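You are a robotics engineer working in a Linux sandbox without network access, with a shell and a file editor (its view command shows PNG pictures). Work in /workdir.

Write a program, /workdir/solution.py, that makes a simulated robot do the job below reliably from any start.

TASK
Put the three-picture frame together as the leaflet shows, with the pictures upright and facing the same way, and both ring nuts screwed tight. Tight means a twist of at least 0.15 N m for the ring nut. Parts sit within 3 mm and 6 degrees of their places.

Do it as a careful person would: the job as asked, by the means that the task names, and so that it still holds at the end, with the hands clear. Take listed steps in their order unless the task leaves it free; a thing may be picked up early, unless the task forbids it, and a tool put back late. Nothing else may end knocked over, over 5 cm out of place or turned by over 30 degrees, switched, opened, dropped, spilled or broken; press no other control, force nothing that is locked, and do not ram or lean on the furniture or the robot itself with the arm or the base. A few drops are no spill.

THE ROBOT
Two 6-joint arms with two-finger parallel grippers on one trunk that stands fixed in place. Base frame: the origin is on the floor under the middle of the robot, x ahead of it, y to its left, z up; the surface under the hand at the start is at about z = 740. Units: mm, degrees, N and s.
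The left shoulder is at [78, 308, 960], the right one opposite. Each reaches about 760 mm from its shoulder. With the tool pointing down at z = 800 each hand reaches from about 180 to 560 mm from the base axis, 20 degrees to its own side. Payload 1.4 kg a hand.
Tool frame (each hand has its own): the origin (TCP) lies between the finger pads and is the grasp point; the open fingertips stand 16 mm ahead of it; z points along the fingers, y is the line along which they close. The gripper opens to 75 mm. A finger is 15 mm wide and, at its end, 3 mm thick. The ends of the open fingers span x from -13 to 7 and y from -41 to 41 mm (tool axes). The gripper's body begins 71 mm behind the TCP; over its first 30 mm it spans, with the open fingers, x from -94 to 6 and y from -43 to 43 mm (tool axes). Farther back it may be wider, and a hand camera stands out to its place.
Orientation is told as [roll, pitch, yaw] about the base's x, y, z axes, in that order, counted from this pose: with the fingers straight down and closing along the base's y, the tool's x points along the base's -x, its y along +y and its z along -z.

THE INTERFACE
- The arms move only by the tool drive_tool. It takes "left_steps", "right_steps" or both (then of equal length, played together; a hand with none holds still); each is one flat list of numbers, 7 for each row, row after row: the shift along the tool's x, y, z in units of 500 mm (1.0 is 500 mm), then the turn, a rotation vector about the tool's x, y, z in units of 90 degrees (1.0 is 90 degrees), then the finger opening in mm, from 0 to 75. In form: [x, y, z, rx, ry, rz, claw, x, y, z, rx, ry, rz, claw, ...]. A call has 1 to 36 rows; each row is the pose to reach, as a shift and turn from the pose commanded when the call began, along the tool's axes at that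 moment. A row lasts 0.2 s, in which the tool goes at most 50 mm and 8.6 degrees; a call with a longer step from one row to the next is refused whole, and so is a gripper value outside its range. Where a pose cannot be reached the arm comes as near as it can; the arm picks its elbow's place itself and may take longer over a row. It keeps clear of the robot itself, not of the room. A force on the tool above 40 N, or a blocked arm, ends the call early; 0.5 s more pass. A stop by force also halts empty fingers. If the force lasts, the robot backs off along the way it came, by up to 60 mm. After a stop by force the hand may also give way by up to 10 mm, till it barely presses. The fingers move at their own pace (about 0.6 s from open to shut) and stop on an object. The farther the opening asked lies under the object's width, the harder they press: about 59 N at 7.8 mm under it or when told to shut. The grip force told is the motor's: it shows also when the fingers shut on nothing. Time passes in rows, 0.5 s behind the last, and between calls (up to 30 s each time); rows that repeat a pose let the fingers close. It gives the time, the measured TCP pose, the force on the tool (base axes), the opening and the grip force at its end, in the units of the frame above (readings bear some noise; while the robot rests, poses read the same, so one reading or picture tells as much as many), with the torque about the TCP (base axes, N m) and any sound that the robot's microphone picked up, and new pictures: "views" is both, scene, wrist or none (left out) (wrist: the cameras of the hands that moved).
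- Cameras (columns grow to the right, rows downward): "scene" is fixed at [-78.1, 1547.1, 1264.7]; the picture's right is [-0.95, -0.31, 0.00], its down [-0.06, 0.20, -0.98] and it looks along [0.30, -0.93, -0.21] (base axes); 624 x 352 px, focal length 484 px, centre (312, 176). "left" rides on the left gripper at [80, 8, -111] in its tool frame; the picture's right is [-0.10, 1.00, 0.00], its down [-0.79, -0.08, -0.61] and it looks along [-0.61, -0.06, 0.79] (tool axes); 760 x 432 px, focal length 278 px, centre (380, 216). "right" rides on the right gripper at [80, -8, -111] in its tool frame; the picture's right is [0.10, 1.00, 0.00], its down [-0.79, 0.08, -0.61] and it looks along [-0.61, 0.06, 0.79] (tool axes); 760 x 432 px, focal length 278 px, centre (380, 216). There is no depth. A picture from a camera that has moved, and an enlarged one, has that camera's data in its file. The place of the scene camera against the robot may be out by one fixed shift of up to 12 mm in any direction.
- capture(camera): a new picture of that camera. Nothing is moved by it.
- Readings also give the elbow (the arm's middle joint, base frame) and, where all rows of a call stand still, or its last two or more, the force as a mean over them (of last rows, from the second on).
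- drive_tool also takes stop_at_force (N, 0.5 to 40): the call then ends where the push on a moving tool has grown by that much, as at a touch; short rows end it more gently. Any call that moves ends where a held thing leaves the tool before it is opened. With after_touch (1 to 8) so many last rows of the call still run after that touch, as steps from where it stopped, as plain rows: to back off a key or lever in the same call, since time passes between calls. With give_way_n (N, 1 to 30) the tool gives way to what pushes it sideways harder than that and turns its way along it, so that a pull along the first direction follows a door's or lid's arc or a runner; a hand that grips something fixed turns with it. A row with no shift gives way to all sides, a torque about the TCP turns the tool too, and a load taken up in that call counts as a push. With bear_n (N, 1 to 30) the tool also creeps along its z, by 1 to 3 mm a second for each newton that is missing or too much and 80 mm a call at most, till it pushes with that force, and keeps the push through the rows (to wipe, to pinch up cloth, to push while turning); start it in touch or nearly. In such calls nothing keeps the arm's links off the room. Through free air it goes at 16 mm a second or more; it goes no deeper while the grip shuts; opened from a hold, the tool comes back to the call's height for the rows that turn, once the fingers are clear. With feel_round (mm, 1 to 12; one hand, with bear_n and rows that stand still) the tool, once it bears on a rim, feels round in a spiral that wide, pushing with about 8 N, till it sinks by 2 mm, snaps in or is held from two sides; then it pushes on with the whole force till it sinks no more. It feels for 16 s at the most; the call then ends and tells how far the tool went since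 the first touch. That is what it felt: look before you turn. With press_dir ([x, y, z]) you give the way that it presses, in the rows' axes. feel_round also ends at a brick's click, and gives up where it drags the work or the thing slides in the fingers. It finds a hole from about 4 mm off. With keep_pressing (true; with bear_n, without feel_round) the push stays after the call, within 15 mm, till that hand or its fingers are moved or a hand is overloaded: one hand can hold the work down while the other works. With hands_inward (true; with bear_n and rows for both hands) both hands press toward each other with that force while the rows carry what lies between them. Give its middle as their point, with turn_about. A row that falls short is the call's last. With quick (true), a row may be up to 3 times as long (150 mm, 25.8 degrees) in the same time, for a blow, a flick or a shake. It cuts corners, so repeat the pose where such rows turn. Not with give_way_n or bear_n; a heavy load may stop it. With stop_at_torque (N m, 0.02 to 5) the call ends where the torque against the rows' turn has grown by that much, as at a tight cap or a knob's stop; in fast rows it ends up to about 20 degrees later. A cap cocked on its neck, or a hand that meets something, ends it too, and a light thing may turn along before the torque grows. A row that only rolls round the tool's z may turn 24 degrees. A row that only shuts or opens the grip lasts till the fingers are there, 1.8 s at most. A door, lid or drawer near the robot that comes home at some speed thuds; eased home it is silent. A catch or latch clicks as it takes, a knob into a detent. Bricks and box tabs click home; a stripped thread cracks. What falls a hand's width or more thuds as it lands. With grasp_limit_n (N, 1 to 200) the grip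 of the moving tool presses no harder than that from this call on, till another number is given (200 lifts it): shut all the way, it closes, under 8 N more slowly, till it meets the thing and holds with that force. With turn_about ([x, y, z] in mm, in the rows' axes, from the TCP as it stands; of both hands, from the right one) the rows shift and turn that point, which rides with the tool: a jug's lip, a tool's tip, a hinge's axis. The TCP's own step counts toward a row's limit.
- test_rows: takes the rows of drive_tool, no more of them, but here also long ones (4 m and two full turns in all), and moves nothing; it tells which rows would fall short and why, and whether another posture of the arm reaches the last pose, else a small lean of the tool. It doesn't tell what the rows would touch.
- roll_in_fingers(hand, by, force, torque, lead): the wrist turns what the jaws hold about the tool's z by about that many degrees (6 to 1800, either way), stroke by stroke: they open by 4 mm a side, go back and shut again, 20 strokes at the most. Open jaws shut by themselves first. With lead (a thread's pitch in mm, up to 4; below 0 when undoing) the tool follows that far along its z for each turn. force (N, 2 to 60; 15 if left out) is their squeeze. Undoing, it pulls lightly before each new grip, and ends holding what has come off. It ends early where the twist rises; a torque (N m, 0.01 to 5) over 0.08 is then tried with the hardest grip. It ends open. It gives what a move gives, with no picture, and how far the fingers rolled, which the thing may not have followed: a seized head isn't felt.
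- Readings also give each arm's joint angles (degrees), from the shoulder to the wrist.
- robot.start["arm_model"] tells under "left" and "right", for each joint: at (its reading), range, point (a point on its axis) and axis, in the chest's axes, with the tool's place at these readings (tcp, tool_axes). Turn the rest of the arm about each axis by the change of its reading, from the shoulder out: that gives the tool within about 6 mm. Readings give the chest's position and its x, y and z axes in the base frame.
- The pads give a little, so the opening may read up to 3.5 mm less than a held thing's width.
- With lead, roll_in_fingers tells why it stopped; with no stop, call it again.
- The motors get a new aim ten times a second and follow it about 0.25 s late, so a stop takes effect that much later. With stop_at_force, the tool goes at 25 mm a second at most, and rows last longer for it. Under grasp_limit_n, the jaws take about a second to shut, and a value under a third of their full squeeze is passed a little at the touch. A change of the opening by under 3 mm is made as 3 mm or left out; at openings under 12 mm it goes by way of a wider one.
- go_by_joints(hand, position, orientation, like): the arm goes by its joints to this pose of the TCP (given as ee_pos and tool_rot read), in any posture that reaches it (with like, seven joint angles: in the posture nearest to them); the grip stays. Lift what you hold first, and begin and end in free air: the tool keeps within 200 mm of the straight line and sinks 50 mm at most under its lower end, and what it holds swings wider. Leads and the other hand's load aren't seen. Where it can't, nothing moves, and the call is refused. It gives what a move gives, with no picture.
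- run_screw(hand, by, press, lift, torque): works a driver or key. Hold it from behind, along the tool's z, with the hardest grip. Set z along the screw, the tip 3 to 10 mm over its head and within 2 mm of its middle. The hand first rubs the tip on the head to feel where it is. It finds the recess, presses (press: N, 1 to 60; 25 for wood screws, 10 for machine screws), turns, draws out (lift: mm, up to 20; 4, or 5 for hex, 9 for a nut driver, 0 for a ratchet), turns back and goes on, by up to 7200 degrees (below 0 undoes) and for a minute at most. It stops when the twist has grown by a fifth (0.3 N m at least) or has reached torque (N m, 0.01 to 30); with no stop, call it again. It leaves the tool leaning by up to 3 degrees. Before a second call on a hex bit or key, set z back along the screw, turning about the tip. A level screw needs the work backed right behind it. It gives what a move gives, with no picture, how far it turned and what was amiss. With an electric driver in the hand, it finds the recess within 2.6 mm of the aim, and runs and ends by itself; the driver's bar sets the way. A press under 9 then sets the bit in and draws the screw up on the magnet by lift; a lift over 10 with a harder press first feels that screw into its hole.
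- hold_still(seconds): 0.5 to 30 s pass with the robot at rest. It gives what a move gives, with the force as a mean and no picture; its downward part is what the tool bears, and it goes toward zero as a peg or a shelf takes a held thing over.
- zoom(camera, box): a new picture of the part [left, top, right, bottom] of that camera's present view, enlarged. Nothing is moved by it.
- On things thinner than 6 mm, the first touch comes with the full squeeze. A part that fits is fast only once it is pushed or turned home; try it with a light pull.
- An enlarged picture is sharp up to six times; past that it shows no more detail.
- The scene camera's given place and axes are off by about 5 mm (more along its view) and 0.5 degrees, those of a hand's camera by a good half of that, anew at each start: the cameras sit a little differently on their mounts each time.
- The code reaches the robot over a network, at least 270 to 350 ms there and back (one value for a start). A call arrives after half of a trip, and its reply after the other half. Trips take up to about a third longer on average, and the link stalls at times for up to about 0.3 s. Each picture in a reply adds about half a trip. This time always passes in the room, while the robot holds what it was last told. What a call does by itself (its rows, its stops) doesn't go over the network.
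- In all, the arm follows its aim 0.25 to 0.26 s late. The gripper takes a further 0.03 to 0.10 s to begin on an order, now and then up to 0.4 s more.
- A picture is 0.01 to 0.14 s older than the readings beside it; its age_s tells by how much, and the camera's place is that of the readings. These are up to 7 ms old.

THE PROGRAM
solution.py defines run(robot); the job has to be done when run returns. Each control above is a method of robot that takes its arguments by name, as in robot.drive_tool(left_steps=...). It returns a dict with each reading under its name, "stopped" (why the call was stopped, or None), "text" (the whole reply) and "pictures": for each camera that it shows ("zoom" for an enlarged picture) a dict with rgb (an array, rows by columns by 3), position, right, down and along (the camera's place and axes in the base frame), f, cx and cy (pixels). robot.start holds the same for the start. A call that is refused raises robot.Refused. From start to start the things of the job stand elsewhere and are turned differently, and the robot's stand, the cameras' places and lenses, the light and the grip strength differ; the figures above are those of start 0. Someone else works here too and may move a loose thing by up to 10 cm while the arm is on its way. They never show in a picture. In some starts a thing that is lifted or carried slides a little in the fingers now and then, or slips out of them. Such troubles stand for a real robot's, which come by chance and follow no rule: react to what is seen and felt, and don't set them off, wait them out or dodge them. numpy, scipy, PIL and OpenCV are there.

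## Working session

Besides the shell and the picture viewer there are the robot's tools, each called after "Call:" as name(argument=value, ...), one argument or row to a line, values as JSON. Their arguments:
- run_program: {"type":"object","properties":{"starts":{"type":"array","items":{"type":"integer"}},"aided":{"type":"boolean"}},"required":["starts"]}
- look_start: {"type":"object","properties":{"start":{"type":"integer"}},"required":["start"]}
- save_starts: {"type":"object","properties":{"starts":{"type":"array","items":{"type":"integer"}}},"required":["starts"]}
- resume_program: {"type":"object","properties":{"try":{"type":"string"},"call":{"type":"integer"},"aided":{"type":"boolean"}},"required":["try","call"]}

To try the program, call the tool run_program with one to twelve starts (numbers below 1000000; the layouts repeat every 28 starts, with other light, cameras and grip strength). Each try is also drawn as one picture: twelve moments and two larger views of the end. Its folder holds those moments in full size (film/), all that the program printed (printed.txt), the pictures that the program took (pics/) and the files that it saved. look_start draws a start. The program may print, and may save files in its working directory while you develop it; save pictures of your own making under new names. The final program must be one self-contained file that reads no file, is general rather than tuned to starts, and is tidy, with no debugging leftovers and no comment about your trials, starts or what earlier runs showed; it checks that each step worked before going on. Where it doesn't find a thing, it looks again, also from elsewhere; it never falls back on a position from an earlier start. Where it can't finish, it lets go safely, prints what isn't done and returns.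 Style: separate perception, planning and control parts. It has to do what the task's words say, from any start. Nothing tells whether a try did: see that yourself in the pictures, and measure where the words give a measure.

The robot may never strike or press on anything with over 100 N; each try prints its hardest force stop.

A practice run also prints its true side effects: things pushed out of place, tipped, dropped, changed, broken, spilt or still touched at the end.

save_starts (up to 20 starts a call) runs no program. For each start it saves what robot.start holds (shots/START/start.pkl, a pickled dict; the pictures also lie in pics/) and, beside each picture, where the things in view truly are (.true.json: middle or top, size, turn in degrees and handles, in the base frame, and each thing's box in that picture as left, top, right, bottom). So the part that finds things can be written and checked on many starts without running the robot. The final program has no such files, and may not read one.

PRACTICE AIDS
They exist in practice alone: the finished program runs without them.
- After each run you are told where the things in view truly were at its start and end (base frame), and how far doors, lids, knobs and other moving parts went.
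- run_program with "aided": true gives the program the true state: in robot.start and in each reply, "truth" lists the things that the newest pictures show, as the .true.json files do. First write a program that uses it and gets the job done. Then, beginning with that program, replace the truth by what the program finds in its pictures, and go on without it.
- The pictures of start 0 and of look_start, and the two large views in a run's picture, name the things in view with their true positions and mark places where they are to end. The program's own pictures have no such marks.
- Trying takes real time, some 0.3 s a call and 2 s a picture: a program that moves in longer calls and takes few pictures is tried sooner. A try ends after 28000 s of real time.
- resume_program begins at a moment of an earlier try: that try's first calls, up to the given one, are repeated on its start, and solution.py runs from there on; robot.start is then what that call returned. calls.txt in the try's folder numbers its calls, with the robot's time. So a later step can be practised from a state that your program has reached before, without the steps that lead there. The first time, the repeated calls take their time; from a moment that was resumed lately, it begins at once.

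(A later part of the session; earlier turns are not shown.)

```bash
cd /workdir; cat src/p90_job.py src/p99_run.py
```

```text
# ======================================================================================================================
# The job
# ======================================================================================================================

PICTURE_PLACES = {"flower": 81.1, "elephant": 0.0, "fish": -81.1}
TURNING_FORCE = 30
TIGHT_READING = 0.45


class Assembly(Surveyor):
    """The steps of the leaflet."""

    def __init__(self, robot):
        super().__init__(robot)
        self.foot, self.standing, self.nuts, self.pictures = None, {}, {}, dict(PICTURE_PLACES)

    def steps(self):
        """What is to be done, in order. The first nut waits just over the head rail, so that it does not lever the
        rail's other end up."""
        return [("finding the parts", self.take_stock),
                *[(f"post {k + 1}", partial(self.set_post, SOCKETS[socket])) for k, socket in enumerate((1, 0, 2, 3))],
                *[(f"picture {k + 1}", self.set_card) for k in range(3)],
                ("the head rail", self.set_head),
                ("putting on the right ring nut", partial(self.set_nut, -ROD)),
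                ("running down the right ring nut", partial(self.screw, -ROD, False)),
                ("putting on the left ring nut", partial(self.set_nut, ROD)),
                ("tightening the left ring nut", partial(self.screw, ROD, True)),
                ("tightening the right ring nut", partial(self.screw, -ROD, True)),
                ("checking the left ring nut", partial(self.screw, ROD, True))]

    def attempt(self, step):
        """Does a step, and starts it again after trouble; tells whether it was done."""
        for count in range(5):
            try:
                if count:
                    self.recover(keep=count % 2)
                step()
                return True
            except Trouble as trouble:
                print(f"Trouble: {trouble}.")
                note('TROUBLE c%d' % CALLS[0], trouble); on_trouble(self)
        return False

    def recover(self, keep):
        """Brings the hands clear and the map up to date. With `keep`, what is still in the fingers stays there."""
        thing = self.held()
        if thing and thing.carrier.opening < self.move.grip.width - 9:
            self.world.remove(thing)
            thing = None
        for hand in self.hands:
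            if not thing or thing.carrier is not hand:
                self.arms[hand].set_jaws(np.clip(hand.opening + 15, 40, WIDEST) if self.arms[hand].jaws < 20 else self.arms[hand].jaws, grasp_limit_n=200)
            self.world.jolted(hand)
            self.draw_clear(hand)
        if thing and keep:
            return self.check_hold(thing)
        if thing:
            self.put_away(thing)
        for hand in self.hands:
            self.park(hand)
        if self.foot:
            self.survey()

    def put_away(self, thing):
        """Puts a held thing down on a free spot, or else where it was taken."""
        hand, grip = thing.carrier, self.move.grip._replace(tool=inv(thing.place))
        spots = self.spots(thing, LYING if tilt_of(self.home) > 45 else np.eye(4)) if thing.kind in (POST, NUT) else []
        costs = [self.planner.effort(hand, spot, [grip], [thing])[0] for spot in spots]
        self.put_down(thing, [*spots, self.home][np.argmin([*costs, 3.0])], grip.opening)

    def leave(self):
        """Lets go of everything and takes the hands out of the way."""
        for _ in range(2):
            try:
                thing = self.held()
                for hand in self.hands:
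                    if self.arms[hand].jaws < 20 and not (thing and thing.carrier is hand):
                        self.arms[hand].set_jaws(60)
                    self.draw_clear(hand)
                if thing:
                    self.put_away(thing)
                for hand in self.hands:
                    self.park(hand)
                return
            except Trouble as trouble:
                print(f"Trouble: {trouble}.")

    def part(self, kind):
        """The loose things of a kind; only the one in the fingers if there is one."""
        things = self.loose(kind)
        if not things:
            raise Trouble(f"no {kind.name} is to be seen")
        return [thing for thing in things if thing.carrier] or things

    def take_stock(self):
        for hand in self.hands:
            self.park(hand)
            self.calibrate(hand)
        self.survey()
        if not self.every(FOOT):
            raise Trouble("the foot rail is not to be seen")
        foot = self.every(FOOT)[0]
        for hand in self.hands:
            for slant in (0.7, 0.1):
                side = SENSE[hand.side]
                self.go(hand, self.planner.viewpoint(hand, foot.pose[:3, 3] - (0, 60 * side, 0), 260, np.array([0.5, slant * side, -1])))
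                self.eyes[hand].fit(self.eyes[hand].shoot(), foot)
            self.park(hand)
        self.foot = foot
        report(self)

    def spots(self, thing, rest):
        """Free places, near the holder and in the trays, where a thing may be put down to take it anew."""
        places = [self.foot.pose @ shift(x, y, TABLE - RAIL_TOP) for x, y in ((-105, -70), (-105, 0), (-105, 70), (110, 0))]
        places += [tray.pose @ shift(x, y, 5) for tray in self.every(TRAY) if tray.pose[1, 3] > 0 for x, y in ((20, 5), (110, 5))]
        free = self.planner.clearance(stack(places), np.array([(0, 0, 36, 32.0)]), [thing]) > 0
        return [place @ turn(2, yaw) @ rest for place in stack(places)[free] for yaw in range(0, 360, 45)]

    def bumped(self, hand):
        """After a touch on the frame, which has some play in its holder."""
        self.world.jolted(hand)
        self.world.loosen(self.foot, spread(0.4, 0.5, 0.1, 0.03, 0.2, 0.1))

    def set_post(self, y):
        foot, grips = self.foot, post_grips()
        seats = [foot.pose @ shift(0, y, -SOCKET_DEPTH) @ stack([np.eye(4), shift(z=20) @ turn(1, 6)]) @ turn(2, yaw) for yaw in (0, 180)]
        loose = self.part(POST)
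        costs = [self.planner.next_move(post, grips, seats, (), self.shunned).cost for post in loose]
        post = loose[np.argmin(np.minimum(costs, 2) + [np.linalg.norm(post.pose[:3, 3] - seats[0][0, :3, 3]) / 1000 for post in loose])]
        move = self.fetch(post, grips, seats, self.spots(post, np.eye(4)))
        hand, facing = move.hand, turn(2, 0 if (inv(foot.pose) @ move.place)[0, 0] > 0 else 180)
        seat = shift(0, y, -SOCKET_DEPTH) @ facing
        side = -np.sign(y) if abs(y) > 100 else SENSE[hand.side]
        corner = np.array([10, 9 * side, 0])
        stroke = [shift(dx, y + side * dy, height) @ pose(corner) @ turn(1, tilt) @ turn(0, -side * tilt) @ pose(-corner) @ facing
                  for dx, dy, height, tilt in ((-3, -3, 0, 6), (0, 4, -5.5, 6), (0, 3, -9, 3), (0, 1, -13, 0), (0, 0, -13, 0))]

        def look():
            self.check_hold(post, foot, also=apply(foot.pose, [(0, y - 30, 0), (0, y + 30, 0)]))

        self.carry(post, foot.pose @ shift(z=28) @ stroke[0])
        self.eyes[hand].fit(self.eyes[hand].shoot(), foot)
        for _ in range(5):
            self.peck(post, foot, stroke[0], apply(facing, [corner]), look, (1.3, 1.3), 4.5)
            self.lower(post, foot, stroke[1:], apply(facing, corner))
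            self.bumped(hand)
            look()
            note('  seen', offset(foot.pose @ seat, post.pose))
            if offset(foot.pose @ seat, post.pose)[2] < 3.5:
                break
            self.arms[hand].glide(shift(z=22) @ hand.pose, pace=8, learn=0)
        else:
            raise Trouble("the post does not go into its socket")
        self.let_go(post, move.grip.opening, foot)
        self.look(hand, post, foot)
        note('POST', y, offset(foot.pose @ seat, post.pose), truth_of('grooved post', post.pose[:3, 3] + (0, 0, 43)))
        self.world.put(post, seat, spread(0.25, 0.25, 0.1, 0.1, 0.1, 1.0), foot)
        self.standing[y] = post

    def sway(self, post):
        """Posts stand loosely in their sockets; one that is touched may lean."""
        upright = next(shift(0, y, -SOCKET_DEPTH) for y, other in self.standing.items() if other is post)
        self.world.put(post, upright @ turn(2, 0 if post.place[0, 0] > 0 else 180), spread(0.25, 0.25, 0.1, 2.5, 2.5, 1.0), self.foot)

    def set_card(self):
        """Sets the nearest picture where the leaflet has it."""
        card = min(self.part(CARD), key=lambda card: card.pose[0, 3])
        name = min(self.pictures, key=lambda name: abs(wrap(card.hue - ART_HUES[name])))
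        foot, top, y = self.foot, 86 - SOCKET_DEPTH, self.pictures[name]
        posts = [self.standing[s] for s in SOCKETS if abs(s - y) < 45]
        hand = self.fetch(card, card_grips(), [foot.pose @ shift(0, y, np.array([32, top + 20]))]).hand
        corners = np.array([(0, -35, 0), (0, 35, 0)], float)

        def look():
            self.check_hold(card, *posts, also=apply(foot.pose, [(0, y - 50, top - 25), (0, y + 50, top - 25)]))

        def in_grooves():
            for post in posts:
                self.sway(post)
            look()
            gaps = []
            for post in posts:
                edge = apply(inv(post.pose) @ card.pose, [(0, 35 * np.sign(post.place[1, 3] - y), z) for z in (0, 70)])
                gaps.append(edge[0] + (edge[1] - edge[0]) * (86 - edge[0, 2]) / (edge[1, 2] - edge[0, 2]))
                gaps[-1][2] = edge[0, 2] - 86
            note('  grooves', *gaps, *[offset(foot.pose, p.pose @ turn(2, 0 if p.place[0, 0] > 0 else 180))[3:5] for p in posts])
            return np.all(np.abs(gaps)[:, :2] < (2.5, 7.8)) and np.max(np.array(gaps)[:, 2]) < -1.5

        self.carry(card, foot.pose @ shift(0, y, top + 28))
        shot = self.eyes[hand].shoot()
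        for body in (foot, *posts):
            self.eyes[hand].fit(shot, body)
        for _ in range(8):
            look()
            a, b = (apply(inv(foot.pose) @ post.pose, (0, 0, 86)) for post in posts)
            mouth = shift(*(a + b)[:2] / 2, top) @ turn(2, np.degrees(np.arctan2(a[0] - b[0], b[1] - a[1])))
            note('  mouth', a, b)
            self.peck(card, foot, mouth, corners, look, (0.5, 0.4), 4.5)
            if in_grooves():
                self.lower(card, foot, [shift(0, y, top - 16)])
                if in_grooves():
                    break
            self.lower(card, foot, [shift(0, y, top + 20)], pace=8)
        else:
            raise Trouble("the picture does not go into the grooves")
        self.arms[hand].glide(foot.pose @ shift(0, y, 33) @ inv(card.place), pace=5, learn=0)
        note('card in', offset(foot.pose @ shift(0, y, 0), card.pose))
        del self.pictures[name]
        self.let_go(card, WIDEST, foot)
        self.world.put(card, shift(0, y, 0), spread(0.6, 0.6, 3, 0.3, 0.5, 0.7), foot)
        for post in posts:
            self.sway(post)
        self.look(hand, card, foot, *posts)
        note('CARD', y, offset(foot.pose @ shift(0, y, 0), card.pose), *[offset(foot.pose, p.pose @ turn(2, 0 if p.place[0, 0] > 0 else 180))[3:5] for p in posts])

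    def set_head(self):
        foot, head = self.foot, self.part(HEAD)[0]
        move = self.fetch(head, head_grips(), [foot.pose @ shift(z=np.array([70, 120])) @ turn(2, yaw) for yaw in (0, 180)])
        hand, facing = move.hand, turn(2, 0 if (inv(foot.pose) @ move.place)[0, 0] > 0 else 180)
        watcher, holes = self.other(hand), np.array([(0, -ROD, 0), (0, ROD, 0)])
        eye = self.eyes[watcher]

        def look():
            for points in (np.r_[apply(head.pose, head.kind.balls[:, :3]), apply(foot.pose, holes)], *apply(foot.pose, holes[:, None] + [(0, 0, 55), (0, 0, 125)])):
                shot = eye.shoot(points, 15)
                for body in (foot, head):
                    eye.fit(shot, body)

        def heights():
            self.bumped(hand)
            look()
            note('  ends', *(apply(inv(foot.pose) @ head.pose @ facing, holes) - holes))
            return apply(inv(foot.pose) @ head.pose, holes)[:, 2]

        self.carry(head, foot.pose @ shift(z=ROD_TOP + 25) @ facing)
        self.check_hold(head, foot)
        for wanted in ((0.6, 0.8, -0.7), (1, 0.25, -0.35)):
            self.go(watcher, self.planner.viewpoint(watcher, apply(foot.pose, (0, -30 * SENSE[watcher.side], 70)), 270, np.array(wanted) * (1, SENSE[watcher.side], 1)))
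            look()
        for _ in range(6):
            self.peck(head, foot, shift(z=ROD_TOP) @ facing, holes, look, (0.9, 0.7), 9)
            if heights().max() < ROD_TOP - 4:
                break
            self.lower(head, foot, [shift(z=ROD_TOP + 20) @ facing], pace=8)
        else:
            raise Trouble("the head rail does not go onto the rods")
        for dx, dy in ((0, 0), (-2, 0), (2, 0), (0, 3), (0, -3), (-2, 3), (-2, -3), (2, 3), (2, -3)):
            self.lower(head, foot, [shift(dx, dy, z) @ facing for z in (82, 65)])
            if heights().max() < 72.5:
                break
        else:
            raise Trouble("the head rail does not go onto the posts")
        self.let_go(head, move.grip.opening, foot)
        heights()
        self.park(watcher)

    def set_nut(self, y):
        """Slips a nut over the tip of a rod, as far as the thread, where it stays by itself."""
        nut = min(self.part(NUT), key=lambda nut: nut.pose[0, 3])
        if nut.carrier is None:
            nut = self.inspect(nut)
        foot, top, lying = self.foot, shift(0, y, ROD_TOP), tilt_of(nut.pose) > 45
        goals = [foot.pose @ top @ shift(z=np.array([-5, 12])) @ turn(2, yaw) for yaw in range(0, 360, 20)]
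        move = self.fetch(nut, lying_nut_grips() if lying else standing_nut_grips(), goals, self.spots(nut, LYING if lying else np.eye(4)))
        hand, watcher, mouth = move.hand, self.other(move.hand), shift(z=5) @ inv(foot.pose) @ move.place
        frame = [foot, *self.every(HEAD)]

        def look():
            around = apply(foot.pose, [(0, y - 20, 55), (0, y + 20, 55)])
            self.check_hold(nut, *frame, also=around)
            self.look(watcher, nut, *frame, also=around)

        def sunk():
            self.bumped(hand)
            look()
            note('  nut at', offset(foot.pose @ mouth, nut.pose))
            miss = (inv(foot.pose @ top) @ nut.pose)[:3, 3]
            return np.hypot(*miss[:2]), -miss[2]

        self.carry(nut, foot.pose @ shift(z=25) @ mouth)
        tip = apply(foot.pose, top[:3, 3])
        across = unit(np.cross(tip - hand.camera[:3, 3], EZ))
        self.go(watcher, self.planner.viewpoint(watcher, tip, 230, np.array([across, -across]) - 0.35 * EZ, 15))
        note('views', unit(tip - hand.camera[:3, 3]), unit(tip - watcher.camera[:3, 3]), np.linalg.norm(tip - watcher.camera[:3, 3]), 'q', hand.joints)
        for eye in self.eyes.values():
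            shot = eye.shoot()
            for body in frame:
                eye.fit(shot, body)
        for _ in range(6):
            rate = self.peck(nut, foot, mouth, np.zeros((1, 3)), look, (0.6, 0.6), 5)
            aside, depth = sunk()
            for _ in range(3):
                if depth < 3.8 and aside < 1 + 0.6 * depth:
                    self.arms[hand].dip(3.5 * rate)
                    aside, depth = sunk()
            if aside < 3.5 and 3.0 < depth < 7.0:
                break
            self.lower(nut, foot, [shift(z=16) @ mouth])
        else:
            raise Trouble("the ring nut does not go onto the rod")
        self.let_go(nut, move.grip.opening, foot)
        self.world.put(nut, shift(0, y, THREAD_START) @ turn(2, yaw_of(nut.place)), spread(0.2, 0.2, 1, 2, 2, 10), foot)
        if not (self.look(watcher, nut, *frame) | self.look(hand, nut, *frame)):
            self.world.remove(nut)
            raise Trouble("the ring nut has not stayed on the rod")
        self.nuts[y] = nut
        note('NUT ON', nut.place[:3, 3], truth_of('ring nut', nut.pose[:3, 3]))
        self.park(watcher)

    def best_swing(self, nut):
        """The hand, the grip and the yaws, clockwise, of the longest easy stroke about a nut's axis."""
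        axis, yaws, options = pose(nut.pose[:3, 3]), np.arange(270.0, -271, -5), []
        for hand, lean in itertools.product(self.hands, (10, 15, 20, 25, 30, 35)):
            tools = shift(z=np.array([3.0, -8]))[:, None] @ axis @ turn(2, yaws) @ turning_grip(0, lean).tool
            easy = yaws[strain(hand.joints_for(tools)).max(0) < 0.4]
            for run in np.split(easy, np.flatnonzero(np.diff(easy) < -5) + 1):
                options.append((min(len(run) * 5, 185) - 2.5 * lean, hand, turning_grip(0, lean), run[max(0, len(run) - 37) // 2:][:37]))
        return max(options, key=lambda option: option[0])[1:]

    def screw(self, y, tighten):
        """Runs a nut down stroke by stroke, till it is just over the head rail or, with `tighten`, till it is tight."""
        foot, nut = self.foot, self.nuts[y]
        hand, grip, yaws = self.best_swing(nut)
        arm, twist = self.arms[hand], 0.0
        note('swing', hand.side, yaws[0], yaws[-1], 180 - tilt_of(grip.tool))

        def tools(yaws):
            return foot.pose @ shift(0, y, nut.place[2, 3]) @ turn(2, yaws) @ grip.tool

        def swing(yaws, learn=0.0):
            return arm.follow(hand.joints_for(tools(yaws)), learn)[hand.side + "_moment"][2]

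        def look(turned=0.0):
            for doubt in (spread(0.2, 0.2, 0.4, 0.5, 0.5, 5 + abs(turned) / 6), spread(0.3, 0.3, 2, 2, 2, 50)):
                self.world.put(nut, shift(0, y, nut.place[2, 3] + turned * THREAD_PITCH / 360) @ turn(2, yaw_of(nut.place) + turned), doubt, foot)
                if self.look(hand, nut, foot, *self.every(HEAD), also=apply(foot.pose, [(0, y - 20, 70), (0, y + 20, 70)])):
                    note('  nut z %.2f' % nut.place[2, 3], 'yaw %.1f' % yaw_of(nut.place), truth_of('ring nut', nut.pose[:3, 3]), truth_of('head rail', nut.pose[:3, 3]))
                    return
                turned = 0.0
            raise Trouble("the ring nut is not seen on its rod")

        self.park(self.other(hand))
        arm.set_jaws(grip.opening, 1, grasp_limit_n=TURNING_FORCE)
        middle = len(yaws) // 2
        self.go(hand, hand.joints_for(tools(yaws[middle]) @ shift(z=-45)))
        for back in (15, 0):
            look()
            arm.glide(tools(yaws[middle]) @ shift(z=-back), learn=0.7)
        swing(yaws[middle::-1], 0.4)
        look()
        for _ in range(45):
            free = yaws[yaws >= yaws[0] - (nut.place[2, 3] - HEAD_TOP - 0.8) / THREAD_PITCH * 360]
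            if len(free) < 8 and not tighten:
                break
            arm.set_jaws(0)
            done = max(len(free), 1)
            try:
                if done > 1:
                    swing(free)
            except Trouble:
                pass
            while tighten and done < len(yaws) and twist < TIGHT_READING:
                twist = swing(yaws[done:done + 2])
                note('    twist', yaws[done], twist, hand.opening)
                done = min(done + 2, len(yaws))
            arm.set_jaws(grip.opening)
            self.bumped(hand)
            look(yaws[done - 1] - yaws[0])
            if twist >= TIGHT_READING:
                break
            swing(yaws[done - 1::-1], 0.4)
        else:
            raise Trouble("the ring nut does not run down its rod")
        arm.glide(shift(z=45) @ hand.pose if np.isfinite(hand.joints_for(shift(z=45) @ hand.pose)).all() else hand.pose @ shift(z=-45), pace=10, learn=0)
        arm.set_jaws(grip.opening, 1, grasp_limit_n=200)


def run(robot):
    job = Assembly(robot)
    steps = job.steps()
    while steps and job.attempt(steps[0][1]):
        step_done(job, steps[0][0])
        steps.pop(0)
    job.leave()
    print("Not done: " + "; ".join(name for name, _ in steps) + "." if steps else "The frame is put together.")
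```

Call:
run_program(
  starts=[0,2,4,6,13,17],
  aided=true,
)

```text
start 0: the program ran to its end; ended at 1582 s after 730 calls; force stops 0; side effects: none; picture: runs/030_start0/film.png
truly, at the start (base frame, mm): grooved post middle [358.0, 239.0, 788.0], turned -96.0 degrees; grooved post middle [349.0, 149.0, 788.0], turned -96.0 degrees; grooved post middle [427.0, 232.0, 788.0], turned -96.0 degrees; grooved post middle [418.0, 142.0, 788.0], turned -96.0 degrees; small flower picture middle [439.0, -479.0, 780.0], turned -92.0 degrees; small elephant picture middle [339.0, -477.0, 780.0], turned -92.0 degrees; small fish picture middle [539.0, -482.0, 780.0], turned -92.0 degrees; head rail middle [442.0, -381.0, 753.0], turned -2.0 degrees; ring nut middle [597.0, 177.0, 751.0], turned -161.0 degrees; ring nut middle [535.0, 88.0, 751.0], turned -138.0 degrees; foot rail middle [465.0, -130.0, 815.0], turned -90.0 degrees; frame holder middle [465.0, -130.0, 753.0], turned -90.0 degrees; small picture tray middle [440.0, -443.0, 749.0], turned -92.0 degrees; frame post tray middle [452.0, 179.0, 748.0], turned -96.0 degrees
truly, at the end (base frame, mm): grooved post middle [466.0, -8.0, 810.0], turned -90.0 degrees; grooved post middle [466.0, -170.0, 810.0], turned -90.0 degrees; grooved post middle [466.0, -89.0, 810.0], turned -90.0 degrees; grooved post middle [465.0, -251.0, 810.0], turned -90.0 degrees; small flower picture middle [466.0, -48.0, 812.0], turned -90.0 degrees; small elephant picture middle [466.0, -129.0, 812.0], turned -89.0 degrees; small fish picture middle [465.0, -210.0, 812.0], turned -90.0 degrees; head rail middle [437.0, -410.0, 753.0], turned -2.0 degrees; ring nut middle [597.0, 177.0, 751.0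], turned -161.0 degrees; ring nut middle [535.0, 88.0, 751.0], turned -138.0 degrees; small picture tray middle [440.0, -443.0, 749.0], turned -92.0 degrees; frame post tray middle [452.0, 179.0, 748.0], turned -96.0 degrees; foot rail middle [466.0, -129.0, 815.0], turned -90.0 degrees; frame holder middle [465.0, -130.0, 753.0], turned -90.0 degrees
Trouble: no head rail is to be seen.
Trouble: the head rail does not go onto the rods.
Trouble: the head rail is not where it was.
Trouble: no head rail is to be seen.
Trouble: the head rail does not go onto the rods.
Not done: the head rail; putting on the right ring nut; running down the right ring nut; putting on the left ring nut; tightening the left ring nut; tightening the right ring nut; checking the left ring nut.

start 2: the program ran to its end; ended at 2856 s after 1402 calls; force stops 0; side effects: none; picture: runs/030_start2/film.png
truly, at the start (base frame, mm): grooved post middle [302.0, 237.0, 788.0], turned -92.0 degrees; grooved post middle [298.0, 147.0, 788.0], turned -92.0 degrees; grooved post middle [372.0, 234.0, 788.0], turned -92.0 degrees; grooved post middle [368.0, 144.0, 788.0], turned -92.0 degrees; small flower picture middle [405.0, -495.0, 780.0], turned -84.0 degrees; small elephant picture middle [306.0, -505.0, 780.0], turned -84.0 degrees; small fish picture middle [505.0, -485.0, 780.0], turned -84.0 degrees; head rail middle [396.0, -397.0, 753.0], turned 6.0 degrees; ring nut middle [493.0, 162.0, 751.0], turned -165.0 degrees; ring nut middle [527.0, 235.0, 751.0], turned 62.0 degrees; foot rail middle [415.0, -130.0, 815.0], turned -90.0 degrees; frame holder middle [415.0, -130.0, 753.0], turned -90.0 degrees; frame post tray middle [400.0, 183.0, 748.0], turned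 -92.0 degrees; small picture tray middle [402.0, -459.0, 749.0], turned -84.0 degrees; picture frame leaflet middle [712.0, -57.0, 873.0], turned -91.0 degrees
truly, at the end (base frame, mm): grooved post middle [415.0, -8.0, 810.0], turned -91.0 degrees; grooved post middle [415.0, -170.0, 810.0], turned -90.0 degrees; grooved post middle [415.0, -89.0, 810.0], turned 90.0 degrees; grooved post middle [415.0, -252.0, 810.0], turned -90.0 degrees; small flower picture middle [415.0, -49.0, 812.0], turned -90.0 degrees; small elephant picture middle [415.0, -130.0, 812.0], turned -90.0 degrees; small fish picture middle [415.0, -211.0, 812.0], turned -90.0 degrees; head rail middle [415.0, -130.0, 856.0], turned 90.0 degrees; ring nut middle [415.0, -271.0, 883.0], turned -97.0 degrees; ring nut middle [311.0, -60.0, 758.0], turned 135.0 degrees; small picture tray middle [402.0, -459.0, 749.0], turned -84.0 degrees; frame post tray middle [400.0, 183.0, 748.0], turned -92.0 degrees; foot rail middle [415.0, -130.0, 815.0], turned -90.0 degrees; frame holder middle [415.0, -130.0, 753.0], turned -90.0 degrees
Trouble: the post does not go into its socket.
Trouble: the post does not go into its socket.
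Trouble: the post does not go into its socket.
Trouble: the post does not go into its socket.
Trouble: the post does not go into its socket.
Trouble: the post does not go into its socket.
Trouble: the post is not seen in the fingers.
Trouble: the head rail does not go onto the rods.
Trouble: the head rail does not go onto the rods.
Trouble: the left arm was stopped: stopped in row 17 (left hand): the held thing left the tool; the commanded pose is now the measured one.
Trouble: the left arm was stopped: stopped in row 7 (left hand): the held thing left the tool; the commanded pose is now the measured one.
Trouble: the right camera cannot be brought there.
Trouble: the right camera cannot be brought there.
Trouble: the ring nut is not where it was.
Not done: putting on the left ring nut; tightening the left ring nut; tightening the right ring nut; checking the left ring nut.

start 4: the program ran to its end; ended at 2449 s after 1070 calls; force stops 0; side effects: none; picture: runs/030_start4/film.png
truly, at the start (base frame, mm): grooved post middle [377.0, 236.0, 788.0], turned -94.0 degrees; grooved post middle [371.0, 146.0, 788.0], turned -94.0 degrees; grooved post middle [447.0, 231.0, 788.0], turned -94.0 degrees; grooved post middle [441.0, 141.0, 788.0], turned -94.0 degrees; small flower picture middle [471.0, -499.0, 780.0], turned -94.0 degrees; small elephant picture middle [371.0, -492.0, 780.0], turned -94.0 degrees; small fish picture middle [571.0, -505.0, 780.0], turned -94.0 degrees; head rail middle [478.0, -401.0, 753.0], turned -4.0 degrees; ring nut middle [589.0, 131.0, 751.0], turned -65.0 degrees; ring nut middle [572.0, 195.0, 751.0], turned -30.0 degrees; foot rail middle [515.0, -130.0, 815.0], turned -90.0 degrees; frame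 holder middle [515.0, -130.0, 753.0], turned -90.0 degrees; small picture tray middle [474.0, -463.0, 749.0], turned -94.0 degrees; frame post tray middle [473.0, 179.0, 748.0], turned -94.0 degrees
truly, at the end (base frame, mm): grooved post middle [515.0, -16.0, 811.0], turned -90.0 degrees; grooved post middle [515.0, -259.0, 819.0], turned -90.0 degrees; grooved post middle [515.0, -97.0, 814.0], turned -90.0 degrees; grooved post middle [515.0, -178.0, 816.0], turned -90.0 degrees; small flower picture middle [516.0, -56.0, 814.0], turned -90.0 degrees; small elephant picture middle [515.0, -137.0, 817.0], turned -90.0 degrees; small fish picture middle [515.0, -218.0, 820.0], turned -90.0 degrees; head rail middle [515.0, -136.0, 861.0], turned 90.0 degrees; ring nut middle [589.0, 131.0, 751.0], turned -65.0 degrees; small picture tray middle [474.0, -463.0, 749.0], turned -94.0 degrees; frame post tray middle [473.0, 180.0, 748.0], turned -94.0 degrees; foot rail middle [515.0, -137.0, 820.0], turned -90.0 degrees
Trouble: the ring nut does not go onto the rod.
Trouble: the ring nut does not go onto the rod.
Trouble: the ring nut has not stayed on the rod.
Trouble: the ring nut is not where it was.
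Trouble: the ring nut is not where it was.
Not done: putting on the right ring nut; running down the right ring nut; putting on the left ring nut; tightening the left ring nut; tightening the right ring nut; checking the left ring nut.

start 6: the program ran to its end; ended at 1345 s after 637 calls; force stops 0; side effects: none; picture: runs/030_start6/film.png
truly, at the start (base frame, mm): grooved post middle [370.0, 390.0, 788.0], turned -90.0 degrees; grooved post middle [370.0, 300.0, 788.0], turned -90.0 degrees; grooved post middle [440.0, 390.0, 788.0], turned -90.0 degrees; grooved post middle [440.0, 300.0, 788.0], turned -90.0 degrees; small flower picture middle [526.0, -349.0, 780.0], turned -90.0 degrees; small elephant picture middle [426.0, -349.0, 780.0], turned -90.0 degrees; small fish picture middle [626.0, -349.0, 780.0], turned -90.0 degrees; head rail middle [526.0, -251.0, 753.0], turned 0.0 degrees; ring nut middle [561.0, 299.0, 751.0], turned 177.0 degrees; ring nut middle [592.0, 347.0, 751.0], turned 8.0 degrees; frame post tray middle [470.0, 340.0, 748.0], turned -90.0 degrees; small picture tray middle [526.0, -313.0, 749.0], turned -90.0 degrees
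truly, at the end (base frame, mm): grooved post middle [515.0, 61.0, 810.0], turned -90.0 degrees; grooved post middle [516.0, 142.0, 810.0], turned -90.0 degrees; grooved post middle [515.0, -20.0, 810.0], turned -90.0 degrees; grooved post middle [516.0, -101.0, 810.0], turned -90.0 degrees; small flower picture middle [537.0, -347.0, 780.0], turned -90.0 degrees; small elephant picture middle [516.0, 20.0, 812.0], turned -90.0 degrees; small fish picture middle [626.0, -349.0, 780.0], turned -90.0 degrees; head rail middle [526.0, -251.0, 753.0], turned 0.0 degrees; ring nut middle [561.0, 299.0, 751.0], turned 177.0 degrees; ring nut middle [592.0, 347.0, 751.0], turned 8.0 degrees; frame post tray middle [470.0, 340.0, 748.0], turned -90.0 degrees; small picture tray middle [526.0, -313.0, 749.0], turned -90.0 degrees
Trouble: the right arm was stopped: it fell short.
Trouble: the picture does not go into the grooves.
Trouble: the picture does not go into the grooves.
Trouble: no way was found to take the picture.
Trouble: no way was found to take the picture.
Trouble: no way was found to take the picture.
Not done: picture 2; picture 3; the head rail; putting on the right ring nut; running down the right ring nut; putting on the left ring nut; tightening the left ring nut; tightening the right ring nut; checking the left ring nut.

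start 13: the program ran to its end; ended at 988 s after 416 calls; force stops 0; side effects: none; picture: runs/030_start13/film.png
truly, at the start (base frame, mm): grooved post middle [349.0, 263.0, 788.0], turned -88.0 degrees; grooved post middle [352.0, 173.0, 788.0], turned -88.0 degrees; grooved post middle [419.0, 265.0, 788.0], turned -88.0 degrees; grooved post middle [422.0, 175.0, 788.0], turned -88.0 degrees; small flower picture middle [429.0, -426.0, 780.0], turned -90.0 degrees; small elephant picture middle [329.0, -426.0, 780.0], turned -90.0 degrees; small fish picture middle [529.0, -426.0, 780.0], turned -90.0 degrees; head rail middle [429.0, -328.0, 753.0], turned 0.0 degrees; ring nut middle [527.0, 153.0, 751.0], turned -43.0 degrees; ring nut middle [537.0, 216.0, 751.0], turned 41.0 degrees; foot rail middle [465.0, -80.0, 815.0], turned -90.0 degrees; frame holder middle [465.0, -80.0, 753.0], turned -90.0 degrees; small picture tray middle [429.0, -390.0, 749.0], turned -90.0 degrees; frame post tray middle [451.0, 216.0, 748.0], turned -88.0 degrees
truly, at the end (base frame, mm): grooved post middle [466.0, 220.0, 788.0], turned 2.0 degrees; grooved post middle [465.0, -120.0, 810.0], turned 91.0 degrees; grooved post middle [465.0, -39.0, 810.0], turned -89.0 degrees; grooved post middle [465.0, -201.0, 810.0], turned -90.0 degrees; small flower picture middle [429.0, -426.0, 780.0], turned -90.0 degrees; small elephant picture middle [329.0, -426.0, 780.0], turned -90.0 degrees; small fish picture middle [529.0, -426.0, 780.0], turned -90.0 degrees; head rail middle [429.0, -328.0, 753.0], turned 0.0 degrees; ring nut middle [527.0, 153.0, 751.0], turned -43.0 degrees; ring nut middle [537.0, 216.0, 751.0], turned 41.0 degrees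; small picture tray middle [429.0, -390.0, 749.0], turned -90.0 degrees; frame post tray middle [451.0, 216.0, 748.0], turned -88.0 degrees
Trouble: the post is not seen in the fingers.
Trouble: the post is not seen in the fingers.
Trouble: the post is not seen in the fingers.
Trouble: the post is not seen in the fingers.
Trouble: the post is not seen in the fingers.
Not done: post 4; picture 1; picture 2; picture 3; the head rail; putting on the right ring nut; running down the right ring nut; putting on the left ring nut; tightening the left ring nut; tightening the right ring nut; checking the left ring nut.

start 17: the program ran to its end; ended at 1428 s after 731 calls; force stops 0; side effects: none; picture: runs/030_start17/film.png
truly, at the start (base frame, mm): grooved post middle [382.0, 387.0, 788.0], turned -88.0 degrees; grooved post middle [385.0, 297.0, 788.0], turned -88.0 degrees; grooved post middle [452.0, 389.0, 788.0], turned -88.0 degrees; grooved post middle [455.0, 299.0, 788.0], turned -88.0 degrees; small flower picture middle [453.0, -395.0, 780.0], turned -87.0 degrees; small elephant picture middle [353.0, -400.0, 780.0], turned -87.0 degrees; small fish picture middle [553.0, -390.0, 780.0], turned -87.0 degrees; head rail middle [448.0, -297.0, 753.0], turned 3.0 degrees; ring nut middle [586.0, 319.0, 751.0], turned -14.0 degrees; ring nut middle [572.0, 265.0, 751.0], turned 77.0 degrees; small picture tray middle [451.0, -359.0, 749.0], turned -87.0 degrees; foot rail middle [465.0, -30.0, 815.0], turned -90.0 degrees; frame holder middle [465.0, -30.0, 753.0], turned -90.0 degrees; frame post tray middle [484.0, 340.0, 748.0], turned -88.0 degrees
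truly, at the end (base frame, mm): grooved post middle [465.0, 92.0, 810.0], turned 90.0 degrees; grooved post middle [465.0, 11.0, 810.0], turned -90.0 degrees; grooved post middle [465.0, -70.0, 810.0], turned -90.0 degrees; grooved post middle [465.0, -151.0, 810.0], turned -90.0 degrees; small flower picture middle [465.0, 51.0, 812.0], turned -90.0 degrees; small elephant picture middle [465.0, -30.0, 812.0], turned -90.0 degrees; small fish picture middle [465.0, -110.0, 812.0], turned -90.0 degrees; head rail middle [465.0, -30.0, 856.0], turned 90.0 degrees; ring nut middle [586.0, 319.0, 751.0], turned -14.0 degrees; ring nut middle [465.0, -171.0, 883.0], turned -76.0 degrees; foot rail middle [465.0, -30.0, 815.0], turned -90.0 degrees; frame holder middle [465.0, -30.0, 753.0], turned -90.0 degrees; small picture tray middle [453.0, -361.0, 749.0], turned -89.0 degrees; frame post tray middle [484.0, 340.0, 748.0], turned -88.0 degrees; picture frame leaflet middle [779.0, -6.0, 873.0], turned -97.0 degrees
Trouble: the picture is not in the fingers.
Trouble: the head rail does not go onto the rods.
Trouble: the right arm cannot reach.
Trouble: the right arm cannot reach.
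Trouble: the right arm has no clear way.
Trouble: the right arm has no clear way.
Trouble: the right arm has no clear way.
Trouble: the right arm has no clear way.
Trouble: the right arm has no clear way.
Not done: running down the right ring nut; putting on the left ring nut; tightening the left ring nut; tightening the right ring nut; checking the left ring nut.
```

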